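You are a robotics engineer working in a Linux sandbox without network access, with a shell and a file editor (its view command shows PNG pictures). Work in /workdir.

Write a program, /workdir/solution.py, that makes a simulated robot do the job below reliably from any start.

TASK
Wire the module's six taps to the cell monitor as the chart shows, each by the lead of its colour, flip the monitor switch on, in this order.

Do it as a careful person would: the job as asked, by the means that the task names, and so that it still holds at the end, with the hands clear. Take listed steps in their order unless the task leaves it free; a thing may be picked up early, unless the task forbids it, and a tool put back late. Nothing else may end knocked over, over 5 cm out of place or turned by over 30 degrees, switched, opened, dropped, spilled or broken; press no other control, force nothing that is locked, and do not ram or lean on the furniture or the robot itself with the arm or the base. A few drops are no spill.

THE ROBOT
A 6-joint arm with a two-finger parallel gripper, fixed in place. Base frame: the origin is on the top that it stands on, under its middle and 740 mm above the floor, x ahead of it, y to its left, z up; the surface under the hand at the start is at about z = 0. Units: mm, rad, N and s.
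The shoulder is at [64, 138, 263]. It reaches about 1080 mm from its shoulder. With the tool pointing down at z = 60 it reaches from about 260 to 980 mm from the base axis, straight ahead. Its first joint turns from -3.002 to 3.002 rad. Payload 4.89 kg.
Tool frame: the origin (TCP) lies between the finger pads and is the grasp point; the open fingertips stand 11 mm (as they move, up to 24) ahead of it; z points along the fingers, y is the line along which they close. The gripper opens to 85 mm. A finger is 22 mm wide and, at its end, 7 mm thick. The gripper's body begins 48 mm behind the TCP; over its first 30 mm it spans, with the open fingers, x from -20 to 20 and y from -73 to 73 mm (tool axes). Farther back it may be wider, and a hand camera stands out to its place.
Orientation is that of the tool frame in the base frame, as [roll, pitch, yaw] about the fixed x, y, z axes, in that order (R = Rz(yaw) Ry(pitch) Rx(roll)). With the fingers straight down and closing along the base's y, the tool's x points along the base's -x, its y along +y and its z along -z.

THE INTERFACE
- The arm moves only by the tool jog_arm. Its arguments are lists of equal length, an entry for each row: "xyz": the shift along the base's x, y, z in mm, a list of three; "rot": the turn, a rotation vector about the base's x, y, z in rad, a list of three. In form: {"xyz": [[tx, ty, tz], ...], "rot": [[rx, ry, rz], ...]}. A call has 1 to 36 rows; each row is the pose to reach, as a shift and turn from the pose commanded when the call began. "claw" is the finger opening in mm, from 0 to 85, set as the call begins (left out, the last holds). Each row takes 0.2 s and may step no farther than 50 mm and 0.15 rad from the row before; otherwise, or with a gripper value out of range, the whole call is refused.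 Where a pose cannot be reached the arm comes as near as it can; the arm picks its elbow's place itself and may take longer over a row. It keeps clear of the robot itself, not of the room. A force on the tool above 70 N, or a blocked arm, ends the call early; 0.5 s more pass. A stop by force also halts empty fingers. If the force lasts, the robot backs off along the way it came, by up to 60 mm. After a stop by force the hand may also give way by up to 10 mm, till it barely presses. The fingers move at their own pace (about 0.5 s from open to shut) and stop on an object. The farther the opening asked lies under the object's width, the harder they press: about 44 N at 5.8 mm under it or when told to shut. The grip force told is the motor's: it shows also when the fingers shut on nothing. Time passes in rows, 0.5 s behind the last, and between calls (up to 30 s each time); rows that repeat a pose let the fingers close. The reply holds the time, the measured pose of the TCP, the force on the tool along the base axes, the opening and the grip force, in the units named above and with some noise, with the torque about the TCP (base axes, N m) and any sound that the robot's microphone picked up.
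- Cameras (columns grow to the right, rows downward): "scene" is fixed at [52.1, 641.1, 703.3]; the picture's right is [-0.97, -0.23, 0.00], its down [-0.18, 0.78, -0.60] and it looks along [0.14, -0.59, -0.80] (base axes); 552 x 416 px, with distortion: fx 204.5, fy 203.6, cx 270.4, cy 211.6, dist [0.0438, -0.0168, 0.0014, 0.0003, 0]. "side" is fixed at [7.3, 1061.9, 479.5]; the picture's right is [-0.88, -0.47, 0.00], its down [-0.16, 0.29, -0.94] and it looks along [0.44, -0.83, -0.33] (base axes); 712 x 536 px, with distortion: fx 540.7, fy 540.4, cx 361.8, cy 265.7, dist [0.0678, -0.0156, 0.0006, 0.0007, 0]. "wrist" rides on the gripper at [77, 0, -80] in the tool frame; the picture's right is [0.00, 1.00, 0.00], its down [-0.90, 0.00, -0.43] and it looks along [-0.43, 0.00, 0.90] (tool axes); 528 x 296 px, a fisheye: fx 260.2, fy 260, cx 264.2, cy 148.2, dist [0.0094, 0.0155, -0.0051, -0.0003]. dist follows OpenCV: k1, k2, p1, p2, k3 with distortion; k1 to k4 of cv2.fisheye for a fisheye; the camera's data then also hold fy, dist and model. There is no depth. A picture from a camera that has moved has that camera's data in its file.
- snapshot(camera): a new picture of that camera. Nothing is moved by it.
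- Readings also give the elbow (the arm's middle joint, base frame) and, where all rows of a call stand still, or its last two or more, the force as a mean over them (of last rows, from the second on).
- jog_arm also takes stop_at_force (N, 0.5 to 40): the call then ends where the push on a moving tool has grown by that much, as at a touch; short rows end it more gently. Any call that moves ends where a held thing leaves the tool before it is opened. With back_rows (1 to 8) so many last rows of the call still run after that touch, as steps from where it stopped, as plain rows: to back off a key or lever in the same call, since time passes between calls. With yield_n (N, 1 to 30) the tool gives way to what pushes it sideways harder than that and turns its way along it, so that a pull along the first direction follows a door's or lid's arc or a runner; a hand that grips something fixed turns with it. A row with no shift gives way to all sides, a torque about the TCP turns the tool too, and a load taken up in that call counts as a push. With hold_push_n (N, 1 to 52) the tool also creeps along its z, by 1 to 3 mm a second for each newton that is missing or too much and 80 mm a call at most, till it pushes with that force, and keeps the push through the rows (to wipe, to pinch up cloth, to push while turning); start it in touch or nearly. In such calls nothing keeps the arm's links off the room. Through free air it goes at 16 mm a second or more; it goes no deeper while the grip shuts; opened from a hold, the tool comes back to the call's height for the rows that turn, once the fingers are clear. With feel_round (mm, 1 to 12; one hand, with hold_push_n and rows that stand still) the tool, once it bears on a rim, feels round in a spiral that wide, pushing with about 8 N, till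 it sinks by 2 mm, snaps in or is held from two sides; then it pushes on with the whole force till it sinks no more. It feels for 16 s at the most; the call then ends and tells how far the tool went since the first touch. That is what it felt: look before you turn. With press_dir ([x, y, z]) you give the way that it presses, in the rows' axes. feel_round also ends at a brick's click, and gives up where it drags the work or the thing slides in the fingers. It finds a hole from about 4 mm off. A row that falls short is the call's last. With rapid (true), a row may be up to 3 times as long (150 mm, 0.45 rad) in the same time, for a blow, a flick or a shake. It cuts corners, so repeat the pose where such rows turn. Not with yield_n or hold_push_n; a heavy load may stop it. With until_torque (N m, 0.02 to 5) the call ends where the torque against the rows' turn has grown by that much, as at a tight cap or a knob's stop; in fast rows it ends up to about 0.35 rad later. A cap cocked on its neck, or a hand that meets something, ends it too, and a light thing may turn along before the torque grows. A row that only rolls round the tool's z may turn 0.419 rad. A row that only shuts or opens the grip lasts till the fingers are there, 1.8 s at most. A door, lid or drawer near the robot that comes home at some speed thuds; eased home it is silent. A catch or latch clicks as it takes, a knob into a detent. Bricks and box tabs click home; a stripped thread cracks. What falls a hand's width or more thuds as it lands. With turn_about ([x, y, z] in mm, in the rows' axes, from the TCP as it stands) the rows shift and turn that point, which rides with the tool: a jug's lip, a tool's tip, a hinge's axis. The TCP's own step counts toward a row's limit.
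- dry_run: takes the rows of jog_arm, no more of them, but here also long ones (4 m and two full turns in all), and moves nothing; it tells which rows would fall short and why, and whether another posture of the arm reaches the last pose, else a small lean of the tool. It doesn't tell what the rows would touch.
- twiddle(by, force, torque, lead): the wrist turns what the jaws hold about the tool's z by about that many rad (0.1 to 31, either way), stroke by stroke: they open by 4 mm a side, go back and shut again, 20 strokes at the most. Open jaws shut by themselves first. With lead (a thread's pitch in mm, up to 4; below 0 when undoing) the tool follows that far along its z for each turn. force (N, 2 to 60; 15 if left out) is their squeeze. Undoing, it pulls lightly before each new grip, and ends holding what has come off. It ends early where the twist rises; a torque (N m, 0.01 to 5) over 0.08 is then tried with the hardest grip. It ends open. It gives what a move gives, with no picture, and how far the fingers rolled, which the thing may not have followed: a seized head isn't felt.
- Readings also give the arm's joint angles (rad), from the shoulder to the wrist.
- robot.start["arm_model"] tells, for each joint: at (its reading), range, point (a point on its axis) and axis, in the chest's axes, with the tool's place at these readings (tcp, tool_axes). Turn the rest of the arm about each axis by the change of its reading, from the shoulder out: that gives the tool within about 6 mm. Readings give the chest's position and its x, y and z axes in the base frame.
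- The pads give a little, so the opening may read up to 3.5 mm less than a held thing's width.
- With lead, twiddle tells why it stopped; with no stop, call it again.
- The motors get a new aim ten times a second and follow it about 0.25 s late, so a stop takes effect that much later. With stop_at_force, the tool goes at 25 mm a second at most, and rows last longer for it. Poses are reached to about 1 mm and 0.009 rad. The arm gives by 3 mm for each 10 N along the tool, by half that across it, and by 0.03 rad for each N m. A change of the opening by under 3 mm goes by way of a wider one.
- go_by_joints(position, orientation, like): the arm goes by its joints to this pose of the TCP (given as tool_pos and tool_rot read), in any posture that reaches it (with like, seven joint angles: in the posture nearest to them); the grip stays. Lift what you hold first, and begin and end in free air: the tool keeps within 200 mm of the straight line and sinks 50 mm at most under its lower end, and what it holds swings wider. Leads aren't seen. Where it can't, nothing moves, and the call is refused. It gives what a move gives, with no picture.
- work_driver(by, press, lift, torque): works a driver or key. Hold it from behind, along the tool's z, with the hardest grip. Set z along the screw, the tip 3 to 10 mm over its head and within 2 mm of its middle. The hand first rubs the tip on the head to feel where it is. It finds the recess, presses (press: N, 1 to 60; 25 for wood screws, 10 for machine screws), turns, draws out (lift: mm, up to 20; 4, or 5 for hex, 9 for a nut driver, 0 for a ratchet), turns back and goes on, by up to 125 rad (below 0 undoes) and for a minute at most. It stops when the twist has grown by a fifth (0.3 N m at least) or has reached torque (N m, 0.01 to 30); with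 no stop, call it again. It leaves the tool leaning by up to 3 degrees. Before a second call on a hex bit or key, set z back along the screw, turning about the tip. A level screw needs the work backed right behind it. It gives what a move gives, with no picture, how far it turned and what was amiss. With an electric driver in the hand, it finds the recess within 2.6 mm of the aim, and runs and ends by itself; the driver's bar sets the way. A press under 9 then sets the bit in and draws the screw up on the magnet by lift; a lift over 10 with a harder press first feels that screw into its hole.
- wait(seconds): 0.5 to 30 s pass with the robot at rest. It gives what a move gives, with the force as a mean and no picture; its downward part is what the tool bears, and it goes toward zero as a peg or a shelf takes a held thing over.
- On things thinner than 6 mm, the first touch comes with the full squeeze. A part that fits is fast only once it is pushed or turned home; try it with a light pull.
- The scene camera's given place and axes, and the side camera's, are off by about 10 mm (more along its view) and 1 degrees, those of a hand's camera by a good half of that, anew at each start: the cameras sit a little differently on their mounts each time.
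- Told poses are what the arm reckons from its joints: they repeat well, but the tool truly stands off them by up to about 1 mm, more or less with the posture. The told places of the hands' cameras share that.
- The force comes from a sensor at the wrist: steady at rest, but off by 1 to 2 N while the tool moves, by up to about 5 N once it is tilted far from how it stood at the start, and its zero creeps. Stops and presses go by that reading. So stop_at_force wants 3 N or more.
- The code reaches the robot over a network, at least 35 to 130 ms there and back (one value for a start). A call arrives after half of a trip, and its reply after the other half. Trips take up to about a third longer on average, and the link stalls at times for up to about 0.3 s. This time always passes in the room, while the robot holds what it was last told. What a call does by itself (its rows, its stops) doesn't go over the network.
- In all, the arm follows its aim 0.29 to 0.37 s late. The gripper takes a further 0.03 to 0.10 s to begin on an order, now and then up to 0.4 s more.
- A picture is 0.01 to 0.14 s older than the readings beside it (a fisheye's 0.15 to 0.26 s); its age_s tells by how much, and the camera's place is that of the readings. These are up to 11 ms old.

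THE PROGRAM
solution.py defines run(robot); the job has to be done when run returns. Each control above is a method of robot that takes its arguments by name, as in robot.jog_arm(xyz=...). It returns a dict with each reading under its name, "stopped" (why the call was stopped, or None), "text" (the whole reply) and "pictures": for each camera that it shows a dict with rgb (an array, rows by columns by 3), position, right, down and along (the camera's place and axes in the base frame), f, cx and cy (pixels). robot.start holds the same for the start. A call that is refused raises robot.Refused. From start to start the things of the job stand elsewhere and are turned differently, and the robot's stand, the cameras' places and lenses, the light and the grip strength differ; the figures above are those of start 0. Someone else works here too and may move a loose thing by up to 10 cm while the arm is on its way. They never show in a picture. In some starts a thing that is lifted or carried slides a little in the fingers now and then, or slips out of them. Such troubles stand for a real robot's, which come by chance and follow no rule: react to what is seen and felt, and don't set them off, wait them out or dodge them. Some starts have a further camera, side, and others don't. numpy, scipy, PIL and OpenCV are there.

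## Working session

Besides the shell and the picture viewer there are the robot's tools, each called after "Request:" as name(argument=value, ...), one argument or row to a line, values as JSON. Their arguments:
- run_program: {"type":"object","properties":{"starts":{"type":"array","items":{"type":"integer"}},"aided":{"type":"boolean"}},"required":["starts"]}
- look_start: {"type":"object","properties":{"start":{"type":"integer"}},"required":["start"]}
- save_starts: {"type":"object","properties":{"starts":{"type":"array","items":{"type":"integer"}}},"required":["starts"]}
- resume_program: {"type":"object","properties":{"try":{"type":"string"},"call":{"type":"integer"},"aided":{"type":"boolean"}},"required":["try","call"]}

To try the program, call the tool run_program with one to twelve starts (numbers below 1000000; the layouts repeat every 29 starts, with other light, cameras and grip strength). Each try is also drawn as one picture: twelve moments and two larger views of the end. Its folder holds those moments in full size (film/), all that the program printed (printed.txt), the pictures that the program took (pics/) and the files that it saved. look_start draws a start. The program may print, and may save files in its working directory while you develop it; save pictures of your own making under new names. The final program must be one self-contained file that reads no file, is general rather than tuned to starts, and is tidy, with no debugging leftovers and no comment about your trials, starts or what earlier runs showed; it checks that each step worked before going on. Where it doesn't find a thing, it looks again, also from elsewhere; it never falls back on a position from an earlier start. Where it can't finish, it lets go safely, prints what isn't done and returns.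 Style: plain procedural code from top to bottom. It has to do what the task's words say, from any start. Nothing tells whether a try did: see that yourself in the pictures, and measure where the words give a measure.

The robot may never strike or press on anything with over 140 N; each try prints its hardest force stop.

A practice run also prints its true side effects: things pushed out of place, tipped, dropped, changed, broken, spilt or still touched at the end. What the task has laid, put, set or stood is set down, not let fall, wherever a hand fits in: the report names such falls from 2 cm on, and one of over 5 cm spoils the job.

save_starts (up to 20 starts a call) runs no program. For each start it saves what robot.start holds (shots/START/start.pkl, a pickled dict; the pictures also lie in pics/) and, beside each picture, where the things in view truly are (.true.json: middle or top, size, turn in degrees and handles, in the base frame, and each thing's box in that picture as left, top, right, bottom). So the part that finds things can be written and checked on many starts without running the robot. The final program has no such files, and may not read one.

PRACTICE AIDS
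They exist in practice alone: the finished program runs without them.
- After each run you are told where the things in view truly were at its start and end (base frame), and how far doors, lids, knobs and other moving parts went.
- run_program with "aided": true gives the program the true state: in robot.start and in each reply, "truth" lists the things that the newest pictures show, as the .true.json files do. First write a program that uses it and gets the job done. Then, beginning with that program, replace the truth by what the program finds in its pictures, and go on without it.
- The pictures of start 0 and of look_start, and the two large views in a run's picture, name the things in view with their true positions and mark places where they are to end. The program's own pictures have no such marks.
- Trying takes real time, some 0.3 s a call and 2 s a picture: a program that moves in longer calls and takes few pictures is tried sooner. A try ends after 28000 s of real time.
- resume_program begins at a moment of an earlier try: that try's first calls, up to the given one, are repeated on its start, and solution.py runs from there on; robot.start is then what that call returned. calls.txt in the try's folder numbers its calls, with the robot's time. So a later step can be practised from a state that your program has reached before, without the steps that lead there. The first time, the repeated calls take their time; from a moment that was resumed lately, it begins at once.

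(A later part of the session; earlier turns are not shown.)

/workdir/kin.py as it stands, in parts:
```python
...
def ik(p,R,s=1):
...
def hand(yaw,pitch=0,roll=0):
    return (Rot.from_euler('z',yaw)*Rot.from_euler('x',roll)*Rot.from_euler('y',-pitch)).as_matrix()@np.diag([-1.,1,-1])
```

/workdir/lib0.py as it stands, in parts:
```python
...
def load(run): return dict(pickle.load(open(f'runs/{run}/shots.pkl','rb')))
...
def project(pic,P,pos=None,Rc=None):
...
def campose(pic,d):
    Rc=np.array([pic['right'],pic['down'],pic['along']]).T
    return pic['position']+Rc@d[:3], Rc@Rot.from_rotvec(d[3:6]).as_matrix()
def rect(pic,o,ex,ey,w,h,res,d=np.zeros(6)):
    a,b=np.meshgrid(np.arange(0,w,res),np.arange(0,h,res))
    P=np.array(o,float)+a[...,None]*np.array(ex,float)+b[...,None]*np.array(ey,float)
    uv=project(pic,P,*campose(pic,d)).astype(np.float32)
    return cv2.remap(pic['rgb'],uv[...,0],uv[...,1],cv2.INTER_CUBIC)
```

```bash
cd /workdir; cat > fitdry.py <<'E'
from kin import *
import re,collections
D=pickle.load(open('runs/006_start0/dry.pkl','rb'))
print(collections.Counter(re.sub(r'[-\d.]+','#',d[4])[:110] for d in D).most_common(12))
B=[]
for xy,yaw,pitch,roll,t in D:
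    R=hand(yaw,pitch,roll);a=np.arctan2(xy[1],xy[0]-60)
    far=np.r_[60+430*np.cos(a),430*np.sin(a),330];top=np.r_[xy,260];low=np.r_[xy,20]
    m=re.search(r'\(row (\d): (.*?); short by ([\d.]+) mm and ([\d.]+) rad',t)
    if not m: B.append((0,low,R,'ok'));continue
    row=int(m[1]);s=float(m[3])
    if row==5: p=low+[0,0,s]
    elif row==4: p=top+(far-top)/np.linalg.norm(far-top)*s
    else: print(t[:200]);continue
    B.append((row,p,R,m[2]))
pickle.dump(B,open('bound.pkl','wb'))
im=np.full((900,1800,3),255,np.uint8);import cv2
for row,p,R,why in B:
    k=ik(p,R)
    c=(0,160,0) if row==0 else (0,0,255) if 'body' in why else (255,0,0)
    cv2.circle(im,(int(k[1]*2),int(700-k[2]*2)),3,c,-1)
    cv2.circle(im,(int(900+(p[0])*1.3+200),int(450-p[1]*1.3)),3,c,-1)
for r in range(0,401,50):
    cv2.line(im,(r*2,0),(r*2,900),(200,200,200));cv2.line(im,(0,800-r*2),(800,800-r*2),(200,200,200))
cv2.circle(im,(0,700),300,(0,0,0))
cv2.imwrite('pics/a.png',im)
E
python3 fitdry.py | head -30
```

```text
[("would fall short: row # (row #: the arm would meet the robot's body; short by # mm and # rad; no clear posture", 95), ('every row is in reach', 92), ("would fall short: row #, # (row #: the arm would meet the robot's body; short by # mm and # rad; no clear post", 81), ("would fall short: row # (row #: the arm would meet the robot's body; short by # mm and # rad; another posture ", 65), ("would fall short: row #, #, #, # (row #: the arm would meet the robot's body; short by # mm and # rad; no clea", 59), ("would fall short: row #, # (row #: the arm would meet the robot's body; short by # mm and # rad; another postu", 59), ('would fall short: row #, #, #, # (row #: joint # at its end (# is at the shoulder); short by # mm and # rad; n', 18), ("would fall short: row #, #, # (row #: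 the arm would meet the robot's body; short by # mm and # rad; no clear p", 12), ("would fall short: row #, #, #, # (row #: the arm would meet the robot's body; short by # mm and # rad; another", 10), ('would fall short: row #, #, #, # (row #: joint # at its end (# is at the shoulder); short by # mm and # rad; a', 7), ('would fall short: row #, #, # (row #: joint # at its end (# is at the shoulder); short by # mm and # rad; no c', 2)]
would fall short: row 2, 3, 4, 5 (row 2: the arm would meet the robot's body; short by 66.0 mm and 0.75 rad; no clear posture reaches the last pose from here)
would fall short: row 2, 3, 4, 5 (row 2: joint 6 at its end (1 is at the shoulder); short by 82.0 mm and 1.117 rad; another posture of the arm reaches the last pose)
would fall short: row 2, 3, 4, 5 (row 2: joint 6 at its end (1 is at the shoulder); short by 69.0 mm and 0.977 rad; another posture of the arm reaches the last pose)
would fall short: row 2, 3, 4, 5 (row 2: joint 6 at its end (1 is at the shoulder); short by 27.0 mm and 0.785 rad; another posture of the arm reaches the last pose)
would fall short: row 2, 3, 4, 5 (row 2: the arm would meet the robot's body; short by 207.0 mm and 0.087 rad; another posture of the arm reaches the last pose)
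would fall short: row 2, 3, 4, 5 (row 2: the arm would meet the robot's body; short by 245.0 mm and 0.367 rad; no clear posture reaches the last pose from here; it does with the tool turned by [-0.105
would fall short: row 2, 3, 4, 5 (row 2: the arm would meet the robot's body; short by 48.0 mm and 0.14 rad; no clear posture reaches the last pose from here)
would fall short: row 2, 3 (row 2: the arm would meet the robot's body; short by 271.0 mm and 0.017 rad; another posture of the arm reaches the last pose)
would fall short: row 2, 3, 4, 5 (row 2: joint 6 at its end (1 is at the shoulder); short by 64.0 mm and 0.908 rad; another posture of the arm reaches the last pose)
would fall short: row 3, 4, 5 (row 3: the arm would meet the robot's body; short by 0.0 mm and 0.401 rad; no clear posture reaches the last pose from here; it does with the tool turned by [-0.035, -0.
would fall short: row 2, 3, 4, 5 (row 2: joint 6 at its end (1 is at the shoulder); short by 80.0 mm and 1.274 rad; no clear posture reaches the last pose from here)
would fall short: row 2, 3, 4, 5 (row 2: the arm would meet the robot's body; short by 254.0 mm and 0.576 rad; another posture of the arm reaches the last pose)
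would fall short: row 2, 3, 4, 5 (row 2: the arm would meet the robot's body; short by 101.0 mm and 1.134 rad; no clear posture reaches the last pose from here; it does with the tool turned by [0.175,
would fall short: row 2, 3, 4, 5 (row 2: the arm would meet the robot's body; short by 65.0 mm and 0.733 rad; no clear posture reaches the last pose from here; it does with the tool turned by [-0.052,
would fall short: row 2, 3, 4, 5 (row 2: joint 6 at its end (1 is at the shoulder); short by 110.0 mm and 1.379 rad; no clear posture reaches the last pose from here)
would fall short: row 3, 4, 5 (row 3: the arm would meet the robot's body; short by 0.0 mm and 0.541 rad; no clear posture reaches the last pose from here)
would fall short: row 2, 3, 4, 5 (row 2: the arm would meet the robot's body; short by 158.0 mm and 1.676 rad; no clear posture reaches the last pose from here)
would fall short: row 3, 4, 5 (row 3: joint 6 at its end (1 is at the shoulder); short by 2.0 mm and 1.745 rad; no clear posture reaches the last pose from here)
would fall short: row 3, 4, 5 (row 3: the arm would meet the robot's body; short by 0.0 mm and 0.454 rad; no clear posture reaches the last pose from here; it does with the tool turned by [0.035, 0.20
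would fall short: row 2, 3, 4, 5 (row 2: the arm would meet the robot's body; short by 81.0 mm and 0.244 rad; no clear posture reaches the last pose from here)
would fall short: row 2, 3, 4, 5 (row 2: the arm would meet the robot's body; short by 134.0 mm and 0.489 rad; no clear posture reaches the last pose from here)
would fall short: row 2, 3, 4, 5 (row 2: the arm would meet the robot's body; short by 89.0 mm and 0.279 rad; no clear posture reaches the last pose from here)
would fall short: row 3, 4, 5 (row 3: the arm would meet the robot's body; short by 0.0 mm and 0.314 rad; no clear posture reaches the last pose from here; it does with the tool turned by [0.122, 0.50
would fall short: row 2, 3, 4, 5 (row 2: the arm would meet the robot's body; short by 206.0 mm and 0.192 rad; no clear posture reaches the last pose from here)
would fall short: row 2, 3, 4, 5 (row 2: the arm would meet the robot's body; short by 129.0 mm and 0.454 rad; no clear posture reaches the last pose from here)
would fall short: row 2, 3, 4, 5 (row 2: the arm would meet the robot's body; short by 190.0 mm and 1.92 rad; no clear posture reaches the last pose from here)
would fall short: row 2, 3, 4, 5 (row 2: the arm would meet the robot's body; short by 157.0 mm and 1.623 rad; no clear posture reaches the last pose from here; it does with the tool turned by [0.262,
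would fall short: row 2, 3, 4, 5 (row 2: joint 6 at its end (1 is at the shoulder); short by 18.0 mm and 0.489 rad; another posture of the arm reaches the last pose)
would fall short: row 2, 3, 4, 5 (row 2: the arm would meet the robot's body; short by 274.0 mm and 0.349 rad; no clear posture reaches the last pose from here; it does with the tool turned by [-0.14,Traceback (most recent call last):
  File "/workdir/fitdry.py", line 14, in <module>
    else: print(t[:200]);continue
          ~~~~~^^^^^^^^^
BrokenPipeError: [Errno 32] Broken pipe
```

View /workdir/pics/a.png

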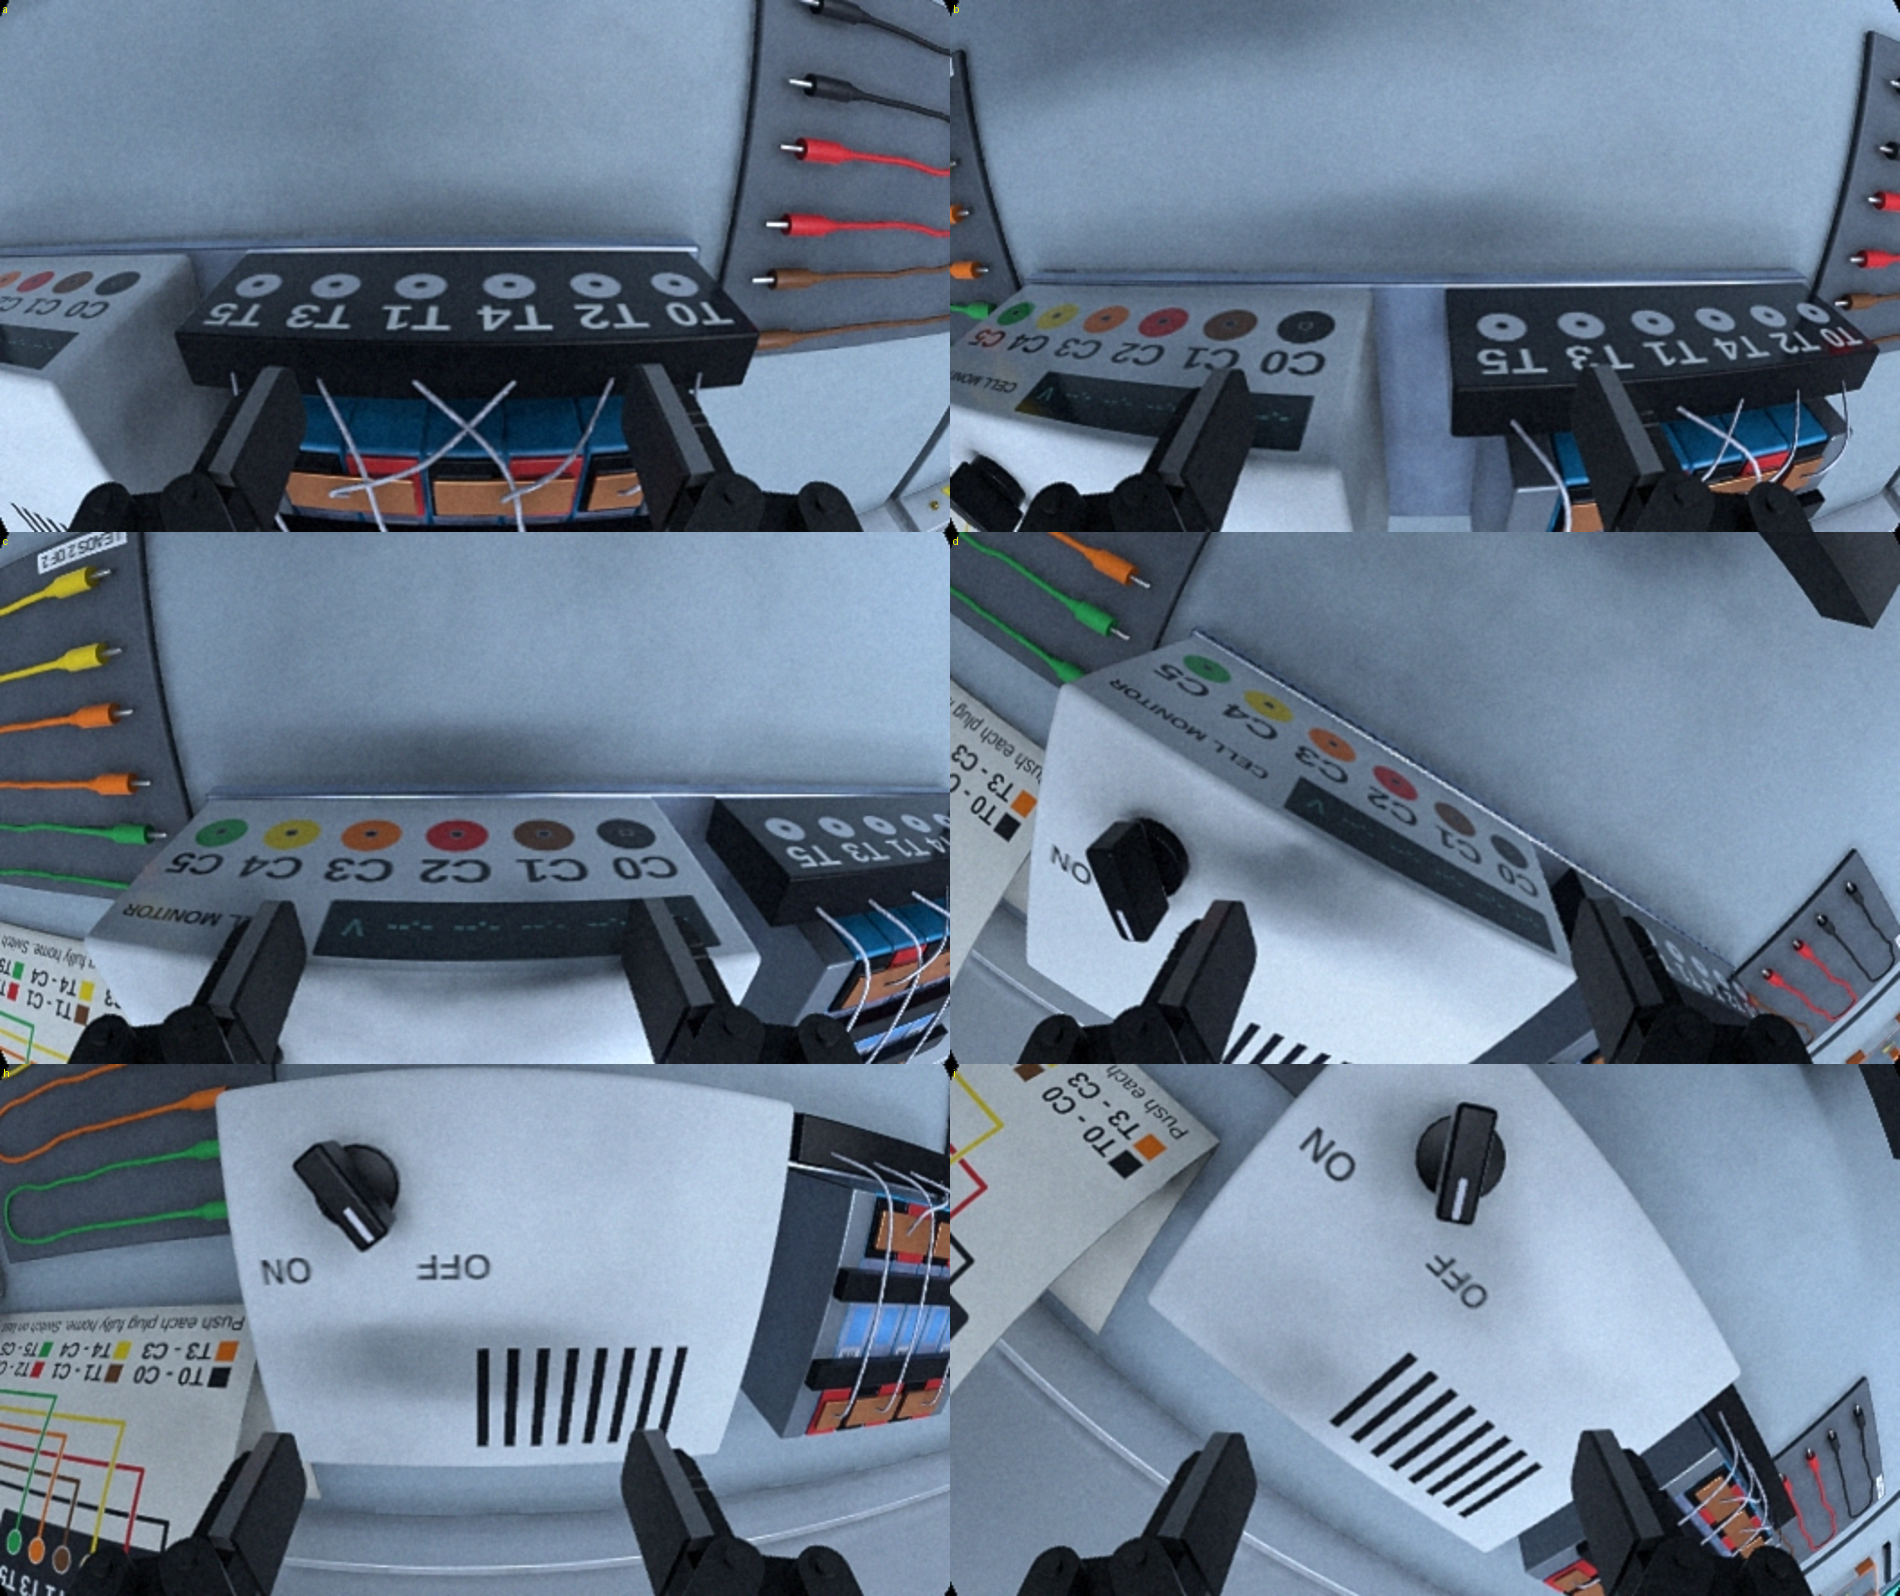

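```bash
cd /workdir; sed -i 's/else: print(t\[:200\]);continue/else: continue/; s/^print(coll.*//; s#pics/a.png#pics/reach.png#' fitdry.py; python3 fitdry.py
```

```text
(no output)
```

View /workdir/pics/reach.png

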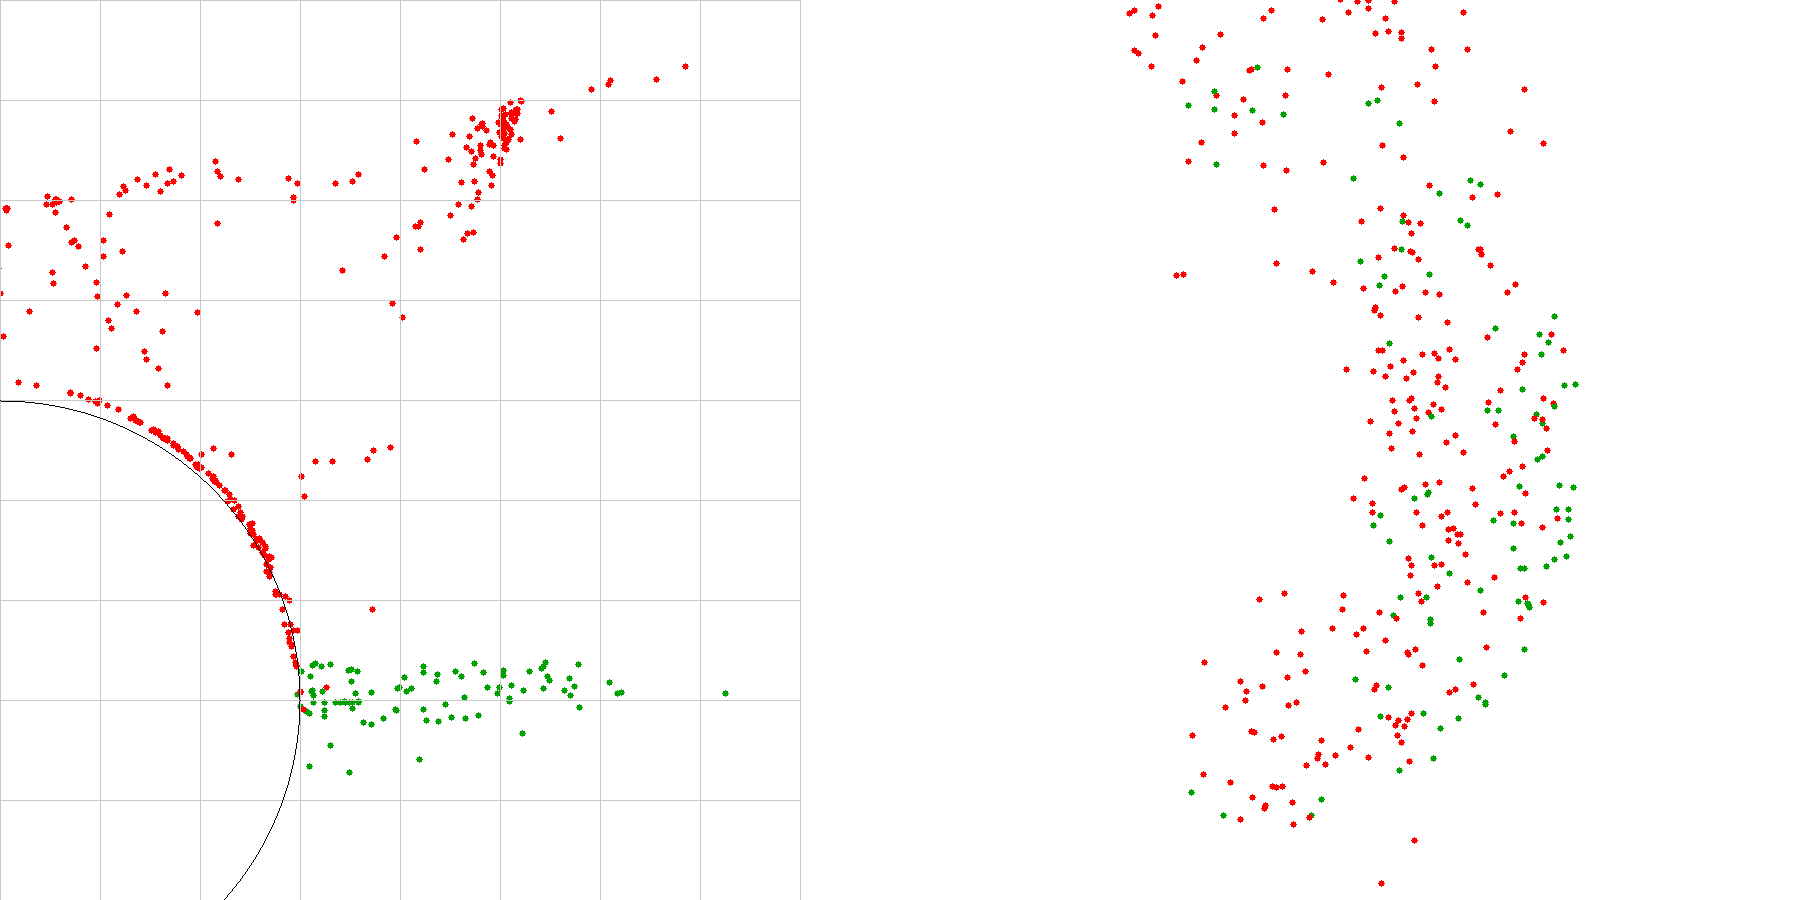

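```bash
cd /workdir; cat > fit2.py <<'E'
from kin import *
import cv2
np.set_printoptions(suppress=True,precision=2,linewidth=200)
B=pickle.load(open('bound.pkl','rb'))
def seg(p,a,b):
    t=np.clip((p-a)@(b-a)/((b-a)@(b-a)),0,1);return np.linalg.norm(p-a-t*(b-a))
rows=[]
for row,p,R,why in B:
    q,rad,h,W,e,l,u=ik(p,R)
    S=np.array([60,0,263.]);E=S+425*(e*np.sin(q[1])+np.array([0,0,np.cos(q[1])]))
    w1=W-100*u-127*l
    cam=p+R@[77,0,-80]
    d=dict(w1=np.hypot(rad,h),Wup=seg(W,S+138*l,E+138*l),flup=seg(p-142*R[:,2],S+138*l,E+138*l),camup=seg(cam,S+138*l,E+138*l),camfore=seg(cam,E+7*l,w1),w1up=seg(W-100*u,S+138*l,E+138*l),camcol=seg(cam,np.array([60,0,100.]),S))
    rows.append((row,d,q,p,cam,why))
for row,d,q,p,cam,why in sorted(rows,key=lambda r:r[1]['w1']):
    if row and d['w1']>161: print(row,' '.join(f'{k} {v:.0f}' for k,v in d.items()),q[[0,1,3,4,5,6]],p.round(),cam.round())
for k in rows[0][1]: print(k,min(r[1][k] for r in rows if r[0]==0),np.sort([r[1][k] for r in rows])[:12].round())
E
python3 fit2.py | awk 'NR<50 || NR%4==0 || /^[a-zA-Z]/'
```

```text
5 w1 163 Wup 242 flup 283 camup 338 camfore 184 w1up 151 camcol 293 [-1.66  0.36  2.75  3.17  1.82 -1.83] [ 108. -284.   42.] [  55. -293.  139.]
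5 w1 165 Wup 228 flup 181 camup 169 camfore 173 w1up 152 camcol 145 [-1.67 -0.47  2.74  2.04  1.67 -1.15] [ 154. -157.  131.] [  94. -141.  223.]
5 w1 169 Wup 236 flup 194 camup 138 camfore 231 w1up 156 camcol 201 [-1.79 -0.42  2.73  2.1   1.78  0.82] [ 108. -178.  133.] [ 186. -156.  210.]
5 w1 174 Wup 226 flup 168 camup 160 camfore 278 w1up 160 camcol 263 [-1.1  -1.23  2.72  1.87  1.46  1.29] [281. -80. 249.] [316.  -5. 323.]
5 w1 178 Wup 241 flup 192 camup 107 camfore 212 w1up 164 camcol 177 [-1.93 -0.68  2.71  2.02  1.58  0.11] [ 119. -218.  178.] [ 154. -149.  258.]
4 w1 182 Wup 233 flup 182 camup 109 camfore 215 w1up 168 camcol 166 [ 0.11 -1.16  2.7   1.85  1.97  0.89] [219.  57. 263.] [149. 136. 296.]
5 w1 183 Wup 230 flup 167 camup 102 camfore 243 w1up 168 camcol 205 [-2.04 -0.9   2.7   1.79  1.57  0.7 ] [ 112. -193.  197.] [ 183. -163.  277.]
5 w1 183 Wup 266 flup 248 camup 217 camfore 239 w1up 169 camcol 258 [-1.42 -0.19  2.7   2.44  1.81  1.05] [ 170. -224.  124.] [ 248. -177.  188.]
5 w1 184 Wup 244 flup 191 camup 106 camfore 198 w1up 170 camcol 158 [-1.96 -0.73  2.69  1.97  1.57 -0.2 ] [ 116. -217.  187.] [ 131. -141.  267.]
5 w1 185 Wup 243 flup 187 camup 104 camfore 226 w1up 171 camcol 191 [-0.98 -0.76  2.69  1.93  1.57  0.37] [268. -69. 191.] [251.   6. 271.]
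4 w1 187 Wup 222 flup 163 camup 133 camfore 269 w1up 172 camcol 256 [-0.3  -1.29  2.69  1.64  1.07  0.47] [254. 203. 267.] [168. 221. 335.]
5 w1 188 Wup 266 flup 237 camup 177 camfore 225 w1up 173 camcol 225 [-1.65 -0.24  2.69  2.31  1.75  0.66] [ 133. -223.  125.] [ 198. -177.  203.]
5 w1 189 Wup 239 flup 188 camup 108 camfore 166 w1up 174 camcol 113 [-0.43 -0.78  2.68  1.82  2.04  0.18] [210. -41. 214.] [166.  32. 285.]
5 w1 192 Wup 273 flup 250 camup 179 camfore 196 w1up 176 camcol 182 [-1.42  0.16  2.68  2.4   1.62 -0.11] [ 205. -155.   47.] [ 195. -121.  152.]
5 w1 194 Wup 240 flup 176 camup 169 camfore 269 w1up 179 camcol 243 [-0.1  -0.88  2.67  1.76  1.75  1.73] [218.  76. 208.] [240. 163. 273.]
4 w1 195 Wup 248 flup 193 camup 103 camfore 188 w1up 179 camcol 141 [-0.15 -1.09  2.67  1.86  1.89  0.26] [242.  32. 264.] [158.  89. 310.]
5 w1 197 Wup 235 flup 163 camup 204 camfore 224 w1up 181 camcol 198 [-0.62 -0.89  2.66  1.65  1.69 -2.35] [222.  13. 202.] [248. -61. 281.]
5 w1 198 Wup 261 flup 216 camup 178 camfore 239 w1up 182 camcol 216 [-1.73 -0.24  2.66  2.    1.94  1.33] [  81. -164.  136.] [ 178. -181.  186.]
5 w1 201 Wup 243 flup 189 camup 104 camfore 170 w1up 185 camcol 111 [-1.   -0.75  2.65  1.7   2.12  0.38] [ 142. -110.  224.] [165. -25. 291.]
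4 w1 203 Wup 222 flup 161 camup 104 camfore 261 w1up 187 camcol 194 [-1.92 -1.16  2.65  1.43  0.94 -1.65] [ 287. -180.  265.] [ 183. -149.  285.]
5 w1 205 Wup 268 flup 221 camup 172 camfore 150 w1up 188 camcol 148 [-1.47 -0.21  2.64  2.    1.88 -0.6 ] [ 136. -156.  131.] [ 117. -136.  239.]
4 w1 205 Wup 248 flup 180 camup 185 camfore 240 w1up 189 camcol 210 [-0.03 -1.18  2.64  1.7   1.33 -2.03] [216. 186. 263.] [232.  99. 331.]
5 w1 206 Wup 240 flup 177 camup 98 camfore 245 w1up 189 camcol 214 [-1.99 -0.83  2.64  1.61  1.09 -0.12] [ 234. -212.  227.] [ 218. -138.  308.]
5 w1 206 Wup 255 flup 189 camup 100 camfore 190 w1up 189 camcol 141 [-1.08 -0.87  2.64  1.78  1.64 -0.22] [240. -89. 221.] [194. -27. 301.]
5 w1 207 Wup 245 flup 187 camup 222 camfore 136 w1up 190 camcol 162 [ 1.5  -0.93  2.63  1.64  2.11 -1.43] [ 59. 134. 250.] [ 84. 130. 358.]
4 w1 210 Wup 246 flup 186 camup 226 camfore 151 w1up 192 camcol 172 [ 1.39 -1.03  2.63  1.63  2.06 -1.64] [ 64. 135. 261.] [ 94. 132. 368.]
5 w1 212 Wup 260 flup 192 camup 95 camfore 209 w1up 194 camcol 166 [-0.33 -0.86  2.62  1.77  1.57  0.04] [258.  74. 223.] [186. 102. 303.]
5 w1 214 Wup 256 flup 184 camup 159 camfore 189 w1up 197 camcol 151 [-0.56 -0.93  2.62  1.68  1.57 -1.34] [257.  35. 230.] [202. -19. 310.]
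5 w1 216 Wup 232 flup 164 camup 194 camfore 301 w1up 198 camcol 311 [-0.98 -1.04  2.61  1.39  1.01  1.23] [326.  73. 257.] [339.  88. 366.]
4 w1 216 Wup 253 flup 181 camup 101 camfore 234 w1up 198 camcol 184 [-0.81 -1.16  2.61  1.62  1.82  0.95] [210. -48. 265.] [229.  48. 319.]
5 w1 217 Wup 256 flup 192 camup 96 camfore 201 w1up 199 camcol 146 [-0.56 -0.69  2.61  1.65  1.97  0.63] [195. -38. 215.] [195.  48. 286.]
5 w1 220 Wup 269 flup 204 camup 110 camfore 193 w1up 201 camcol 153 [ 0.31 -0.16  2.6   1.78  1.66 -0.11] [135. 144. 131.] [125. 139. 241.]
5 w1 220 Wup 260 flup 186 camup 97 camfore 189 w1up 201 camcol 137 [-0.5  -0.77  2.6   1.66  1.62 -0.29] [240.  39. 211.] [180.  52. 304.]
5 w1 221 Wup 260 flup 185 camup 96 camfore 230 w1up 202 camcol 191 [-1.19 -0.96  2.6   1.64  1.57  0.45] [237. -83. 238.] [242.  -7. 318.]
5 w1 225 Wup 288 flup 238 camup 277 camfore 200 w1up 205 camcol 252 [-1.49 -0.17  2.59  1.98  1.78 -2.06] [ 158. -170.  131.] [ 114. -246.  200.]
4 w1 227 Wup 262 flup 184 camup 198 camfore 240 w1up 208 camcol 214 [-0.64 -1.13  2.58  1.59  1.46 -2.26] [265.  48. 266.] [255. -29. 344.]
5 w1 228 Wup 262 flup 192 camup 94 camfore 204 w1up 208 camcol 150 [-0.52 -0.92  2.58  1.59  1.91  0.58] [203. -22. 250.] [185.  66. 316.]
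5 w1 230 Wup 266 flup 188 camup 90 camfore 212 w1up 210 camcol 168 [-1.99 -0.98  2.58  1.6   1.57  0.11] [ 125. -182.  248.] [ 164. -115.  328.]
5 w1 232 Wup 266 flup 187 camup 91 camfore 218 w1up 211 camcol 176 [-0.46 -0.99  2.57  1.58  1.57  0.22] [241.  60. 250.] [181. 108. 330.]
5 w1 232 Wup 262 flup 181 camup 200 camfore 213 w1up 212 camcol 187 [-0.36 -0.88  2.57  1.52  1.67 -2.12] [210.  61. 233.] [241. -12. 311.]
5 w1 233 Wup 290 flup 233 camup 144 camfore 187 w1up 212 camcol 170 [-1.71 -0.15  2.57  1.9   1.68 -0.19] [ 144. -175.  131.] [ 142. -149.  239.]
5 w1 233 Wup 268 flup 189 camup 152 camfore 270 w1up 213 camcol 248 [-0.91 -0.99  2.57  1.58  1.57  1.3 ] [250. -26. 251.] [296.  35. 331.]
5 w1 236 Wup 266 flup 188 camup 90 camfore 221 w1up 215 camcol 176 [-1.9  -0.92  2.56  1.52  1.28 -0.39] [ 211. -184.  251.] [ 184. -108.  327.]
5 w1 238 Wup 271 flup 191 camup 191 camfore 287 w1up 217 camcol 272 [-0.07 -1.    2.55  1.55  1.57  1.97] [203. 124. 257.] [238. 193. 337.]
4 w1 245 Wup 265 flup 178 camup 86 camfore 207 w1up 222 camcol 159 [-0.69 -1.13  2.54  1.41  1.57 -0.01] [225.  38. 266.] [165.  86. 346.]
4 w1 245 Wup 258 flup 180 camup 131 camfore 258 w1up 223 camcol 193 [-1.29 -1.03  2.54  1.32  1.12 -1.98] [315. -16. 275.] [230. -80. 309.]
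4 w1 246 Wup 266 flup 178 camup 88 camfore 216 w1up 223 camcol 172 [-1.89 -1.13  2.54  1.41  1.57  0.18] [ 155. -140.  267.] [192. -72. 347.]
4 w1 246 Wup 266 flup 179 camup 87 camfore 212 w1up 223 camcol 167 [-0.74 -1.13  2.54  1.41  1.57  0.11] [227.  29. 267.] [176.  87. 347.]
4 w1 246 Wup 266 flup 179 camup 87 camfore 212 w1up 223 camcol 167 [-1.63 -1.12  2.54  1.41  1.57  0.1 ] [ 187. -112.  267.] [200. -36. 347.]
4 w1 249 Wup 277 flup 194 camup 195 camfore 288 w1up 226 camcol 273 [-0.51 -1.03  2.53  1.5   1.57  2.08] [236.  55. 269.] [301.  96. 349.]
4 w1 252 Wup 280 flup 198 camup 186 camfore 285 w1up 228 camcol 270 [-0.19 -1.02  2.52  1.5   1.57  1.82] [211. 107. 271.] [244. 177. 351.]
4 w1 262 Wup 253 flup 170 camup 195 camfore 299 w1up 236 camcol 307 [-0.29 -0.7   2.49  1.09  1.1   1.27] [172. 221. 272.] [229. 235. 366.]
4 w1 267 Wup 287 flup 202 camup 146 camfore 256 w1up 241 camcol 246 [-1.24 -0.85  2.48  1.39  1.38  0.66] [267. -48. 265.] [284.  -2. 365.]
4 w1 274 Wup 295 flup 208 camup 193 camfore 200 w1up 246 camcol 179 [-0.69 -0.83  2.46  1.4   1.61 -1.75] [230.  21. 267.] [209. -56. 345.]
4 w1 278 Wup 293 flup 205 camup 114 camfore 211 w1up 250 camcol 184 [-0.85 -0.8   2.45  1.33  1.45 -0.18] [253.  29. 269.] [204.  49. 366.]
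4 w1 286 Wup 301 flup 213 camup 147 camfore 258 w1up 256 camcol 232 [-0.59 -0.68  2.43  1.32  1.71  1.28] [208.  22. 263.] [262.  87. 336.]
4 w1 293 Wup 350 flup 314 camup 224 camfore 169 w1up 261 camcol 228 [ 1.39 -0.39  2.41  1.94  2.06  0.25] [ 90. 273. 263.] [ 23. 215. 331.]
4 w1 308 Wup 306 flup 217 camup 127 camfore 214 w1up 273 camcol 198 [ 0.38 -0.51  2.37  1.14  1.28 -0.54] [ 68. 222. 281.] [ 85. 163. 374.]
4 w1 316 Wup 379 flup 378 camup 310 camfore 207 w1up 279 camcol 333 [ 0.64 -0.36  2.35  2.33  1.87  0.55] [326. 277. 314.] [222. 277. 354.]
4 w1 330 Wup 388 flup 383 camup 348 camfore 218 w1up 289 camcol 363 [ 1.   -0.28  2.31  2.19  2.14  1.28] [255. 308. 311.] [152. 344. 335.]
4 w1 340 Wup 391 flup 364 camup 382 camfore 270 w1up 296 camcol 414 [ 1.38 -0.38  2.29  1.99  1.8   2.1 ] [ 45. 341. 302.] [-30. 390. 368.]
4 w1 348 Wup 393 flup 354 camup 266 camfore 192 w1up 302 camcol 284 [ 0.58 -0.4   2.26  1.86  1.57 -0.39] [244. 281. 300.] [200. 218. 380.]
4 w1 356 Wup 381 flup 316 camup 233 camfore 171 w1up 306 camcol 242 [ 1.03 -0.28  2.24  1.51  1.76 -0.37] [103. 244. 263.] [ 99. 214. 370.]
4 w1 360 Wup 386 flup 329 camup 248 camfore 226 w1up 310 camcol 280 [ 0.89 -0.29  2.23  1.54  1.18 -1.12] [ 41. 334. 282.] [106. 266. 339.]
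4 w1 364 Wup 406 flup 373 camup 400 camfore 285 w1up 312 camcol 439 [ 0.77 -0.31  2.22  1.88  1.61  2.24] [212. 320. 291.] [204. 401. 366.]
4 w1 367 Wup 382 flup 310 camup 298 camfore 193 w1up 314 camcol 284 [ 1.03 -0.28  2.21  1.4   1.69 -1.76] [ 78. 236. 274.] [164. 253. 342.]
4 w1 371 Wup 412 flup 383 camup 423 camfore 288 w1up 316 camcol 460 [ 0.82 -0.29  2.2   1.91  1.57  2.42] [198. 345. 298.] [201. 422. 378.]
4 w1 374 Wup 394 flup 329 camup 238 camfore 181 w1up 318 camcol 258 [ 1.   -0.27  2.19  1.47  1.7  -0.27] [104. 257. 279.] [ 95. 225. 385.]
4 w1 375 Wup 397 flup 335 camup 288 camfore 199 w1up 319 camcol 290 [ 1.09 -0.28  2.19  1.52  1.48 -1.37] [ 39. 295. 279.] [118. 269. 353.]
4 w1 377 Wup 391 flup 331 camup 285 camfore 275 w1up 320 camcol 371 [ 0.88 -0.28  2.19  1.4   1.11  0.69] [ 23. 336. 306.] [ 12. 335. 416.]
4 w1 378 Wup 405 flup 353 camup 271 camfore 172 w1up 321 camcol 280 [ 1.04 -0.28  2.18  1.62  1.72 -0.46] [117. 293. 285.] [115. 245. 386.]
4 w1 381 Wup 419 flup 390 camup 319 camfore 184 w1up 323 camcol 328 [ 1.24 -0.29  2.17  1.88  1.57 -0.69] [ 47. 375. 309.] [ 74. 303. 389.]
4 w1 383 Wup 417 flup 380 camup 315 camfore 174 w1up 324 camcol 317 [ 0.92 -0.28  2.17  1.79  1.66 -0.75] [171. 332. 300.] [178. 266. 389.]
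4 w1 384 Wup 420 flup 391 camup 382 camfore 275 w1up 325 camcol 425 [ 1.24 -0.29  2.17  1.86  1.66  1.68] [ 69. 366. 312.] [ -7. 402. 384.]
4 w1 387 Wup 423 flup 395 camup 369 camfore 189 w1up 327 camcol 366 [ 0.9  -0.28  2.16  1.88  1.57 -1.34] [176. 362. 312.] [223. 302. 392.]
4 w1 388 Wup 405 flup 344 camup 357 camfore 303 w1up 327 camcol 418 [ 0.98 -0.28  2.15  1.47  1.33  2.07] [ 43. 319. 298.] [ 43. 404. 369.]
4 w1 390 Wup 424 flup 396 camup 334 camfore 183 w1up 328 camcol 340 [ 1.19 -0.28  2.15  1.87  1.57 -0.83] [ 70. 380. 315.] [103. 311. 395.]
4 w1 392 Wup 419 flup 379 camup 287 camfore 219 w1up 329 camcol 325 [ 1.13 -0.28  2.14  1.7   1.27 -0.52] [ 11. 375. 313.] [ 42. 300. 389.]
4 w1 397 Wup 417 flup 375 camup 353 camfore 292 w1up 332 camcol 438 [-1.86 -0.21  2.13  1.56  1.    0.96] [ 230. -365.  319.] [ 241. -362.  429.]
4 w1 425 Wup 446 flup 427 camup 440 camfore 207 w1up 348 camcol 442 [-1.87 -0.19  2.05  1.86  1.57 -1.81] [  71. -418.  326.] [  -6. -413.  406.]
4 w1 467 Wup 461 flup 427 camup 416 camfore 216 w1up 367 camcol 429 [-1.99 -0.08  1.93  1.58  1.44 -1.7 ] [  59. -411.  322.] [ -32. -401.  386.]
w1 148.61573928230493 [147. 148. 148. 148. 148. 148. 148. 148. 148. 148. 148. 148.]
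Wup 225.3329797928639 [209. 209. 210. 211. 211. 214. 214. 215. 216. 216. 216. 217.]
flup 228.5843203761551 [157. 158. 161. 162. 163. 163. 164. 164. 165. 167. 168. 169.]
camup 183.99931213950867 [86. 87. 87. 88. 90. 90. 91. 91. 94. 95. 96. 96.]
camfore 123.46682043525354 [123. 123. 129. 130. 131. 133. 136. 136. 137. 138. 138. 141.]
w1up 137.0145605787995 [136. 136. 136. 136. 136. 136. 137. 137. 137. 137. 137. 137.]
camcol 173.98517816040132 [111. 113. 127. 133. 134. 134. 135. 136. 137. 141. 141. 142.]
```

```bash
cd /workdir; cat > geo2.py <<'E'
from lib0 import *
from scipy.optimize import least_squares
from scipy.ndimage import map_coordinates
np.set_printoptions(suppress=True,precision=3,linewidth=200)
S={k:v['pictures']['wrist'] for k,v in load('005_start0').items()}
d=np.array([4.78,-4.43,-1.58,-.0185,-.0035,.0123])
Y=np.r_[85-34*np.arange(6),335-34*np.arange(6)]
P=np.c_[np.full(12,343.5),Y,np.full(12,52.)]
def sample(pic,Q,d):
    uv=project(pic,Q,*campose(pic,d)).astype(np.float32)
    sh=uv.shape[:-1];uv=uv.reshape(-1,sh[-1],2)
    return cv2.remap(pic['rgb'].astype(np.float32),uv[...,0],uv[...,1],cv2.INTER_CUBIC,borderValue=np.nan).reshape(sh+(3,))
def ring(pic,c,d):
    a=np.arange(48)*np.pi/24;u=np.c_[0*a,np.cos(a),np.sin(a)];rr=np.arange(6.5,14,.25)
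    c=c.copy()
    for it in range(3):
        v=sample(pic,c+u[:,None]*rr[None,:,None],d)
        if not np.isfinite(v).all(): return None
        dv=np.median(v[:,:4].reshape(-1,3),0)-np.median(v[:,-4:].reshape(-1,3),0);n=np.linalg.norm(dv)
        if n<20: return None
        g=-np.gradient(cv2.GaussianBlur(v@dv/n/n,(5,1),1.5),axis=1);k=g[:,1:-1].argmax(1)+1;i=np.arange(48)
        e=rr[k]+.25*np.clip(.5*(g[i,k-1]-g[i,k+1])/(g[i,k-1]-2*g[i,k]+g[i,k+1]-1e-9),-1,1)
        A=np.c_[u[:,1:],np.ones(48)];w=np.ones(48)
        for _ in range(5):
            x=np.linalg.lstsq(A*w[:,None],e*w,rcond=None)[0];r=e-A@x;w=1/(1+(r/.4)**2)
        c[1:]+=x[:2]
    if np.mean(abs(r)<.6)<.8: return None
    return project(pic,c,*campose(pic,d)),x[2],np.median(abs(r))
for it in range(2):
    O=[(k,i,o) for k in 'abcdefg' for i in range(12) if (o:=ring(S[k],P[i],d))]
    print(len(O),[(k,i,round(o[1],1)) for k,i,o in O] if it else '')
    def res(x):
        Q=x[6:].reshape(-1,3)
        return np.r_[np.concatenate([project(S[k],Q[i],*campose(S[k],x[:6]))-o[0] for k,i,o in O]),x[:3]/8*.2,x[3:6]/.015*.2]
    s=least_squares(res,np.r_[d,P.ravel()],loss='soft_l1',f_scale=.3);d=s.x[:6];P=s.x[6:].reshape(-1,3)
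    print(d,np.std(s.fun))
print(P)
r=s.fun[:-6].reshape(-1,2)
for k in 'abcdefg': print(k,r[[o[0]==k for o in O]].mean(0),r[[o[0]==k for o in O]].std(0))
np.save('d5.npy',d)
ims=[rect(S['c'],[343.5,140,140],[0,-1,0],[0,0,-1],280,150,.3,d),rect(S['a'],[343.5,390,140],[0,-1,0],[0,0,-1],280,150,.3,d),
rect(S['h'],[520,140,126],[0,-1,0],[-1,0,0],280,190,.3,d),rect(S['over'],[520,390,95],[0,-1,0],[-1,0,0],280,190,.3,d)]
Image.fromarray(np.vstack([np.hstack([ims[1],ims[0]]),np.hstack([ims[3],ims[2]])])).save('pics/a.png')
E
python3 geo2.py
```

```text
50 
[ 4.534 -4.331  0.564 -0.013 -0.002  0.012] 0.10601774988689602
48 [('a', 0, np.float64(12.3)), ('a', 1, np.float64(12.2)), ('a', 6, np.float64(9.9)), ('a', 7, np.float64(10.0)), ('a', 8, np.float64(10.0)), ('a', 9, np.float64(10.0)), ('a', 10, np.float64(10.0)), ('a', 11, np.float64(10.0)), ('b', 0, np.float64(12.2)), ('b', 1, np.float64(12.1)), ('b', 2, np.float64(12.2)), ('b', 3, np.float64(12.2)), ('b', 4, np.float64(12.4)), ('b', 5, np.float64(12.1)), ('b', 6, np.float64(9.9)), ('b', 7, np.float64(9.9)), ('b', 8, np.float64(9.9)), ('b', 9, np.float64(10.0)), ('b', 10, np.float64(10.0)), ('b', 11, np.float64(10.0)), ('c', 0, np.float64(12.0)), ('c', 1, np.float64(12.0)), ('c', 2, np.float64(12.0)), ('c', 3, np.float64(12.0)), ('c', 4, np.float64(12.1)), ('c', 5, np.float64(12.1)), ('c', 8, np.float64(9.8)), ('c', 9, np.float64(9.9)), ('c', 10, np.float64(10.0)), ('c', 11, np.float64(10.0)), ('d', 3, np.float64(12.1)), ('d', 4, np.float64(12.1)), ('d', 5, np.float64(11.9)), ('e', 6, np.float64(10.0)), ('e', 7, np.float64(9.9)), ('e', 8, np.float64(10.0)), ('e', 9, np.float64(10.0)), ('e', 10, np.float64(9.9)), ('e', 11, np.float64(9.9)), ('f', 6, np.float64(9.9)), ('f', 7, np.float64(10.2)), ('g', 0, np.float64(12.2)), ('g',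 6, np.float64(10.0)), ('g', 7, np.float64(9.9)), ('g', 8, np.float64(10.0)), ('g', 9, np.float64(9.9)), ('g', 10, np.float64(10.0)), ('g', 11, np.float64(10.0))]
[ 4.46  -4.033  0.564 -0.012 -0.001  0.012] 0.09740500247310067
[[343.22   85.088  49.965]
 [342.787  51.032  50.135]
 [342.455  16.947  50.205]
 [342.151 -17.022  50.179]
 [341.67  -51.059  50.368]
 [341.333 -85.017  50.395]
 [345.764 335.57   50.055]
 [345.536 301.554  49.823]
 [345.219 267.446  49.835]
 [344.78  233.341  49.934]
 [344.425 199.269  49.884]
 [344.073 165.14   49.938]]
a [-0.093 -0.053] [0.076 0.079]
b [0.008 0.08 ] [0.041 0.054]
c [-0.025 -0.026] [0.024 0.117]
d [-0.014  0.018] [0.005 0.021]
e [ 0.024 -0.113] [0.04  0.047]
f [0.137 0.287] [0.012 0.034]
g [ 0.074 -0.003] [0.088 0.046]
```

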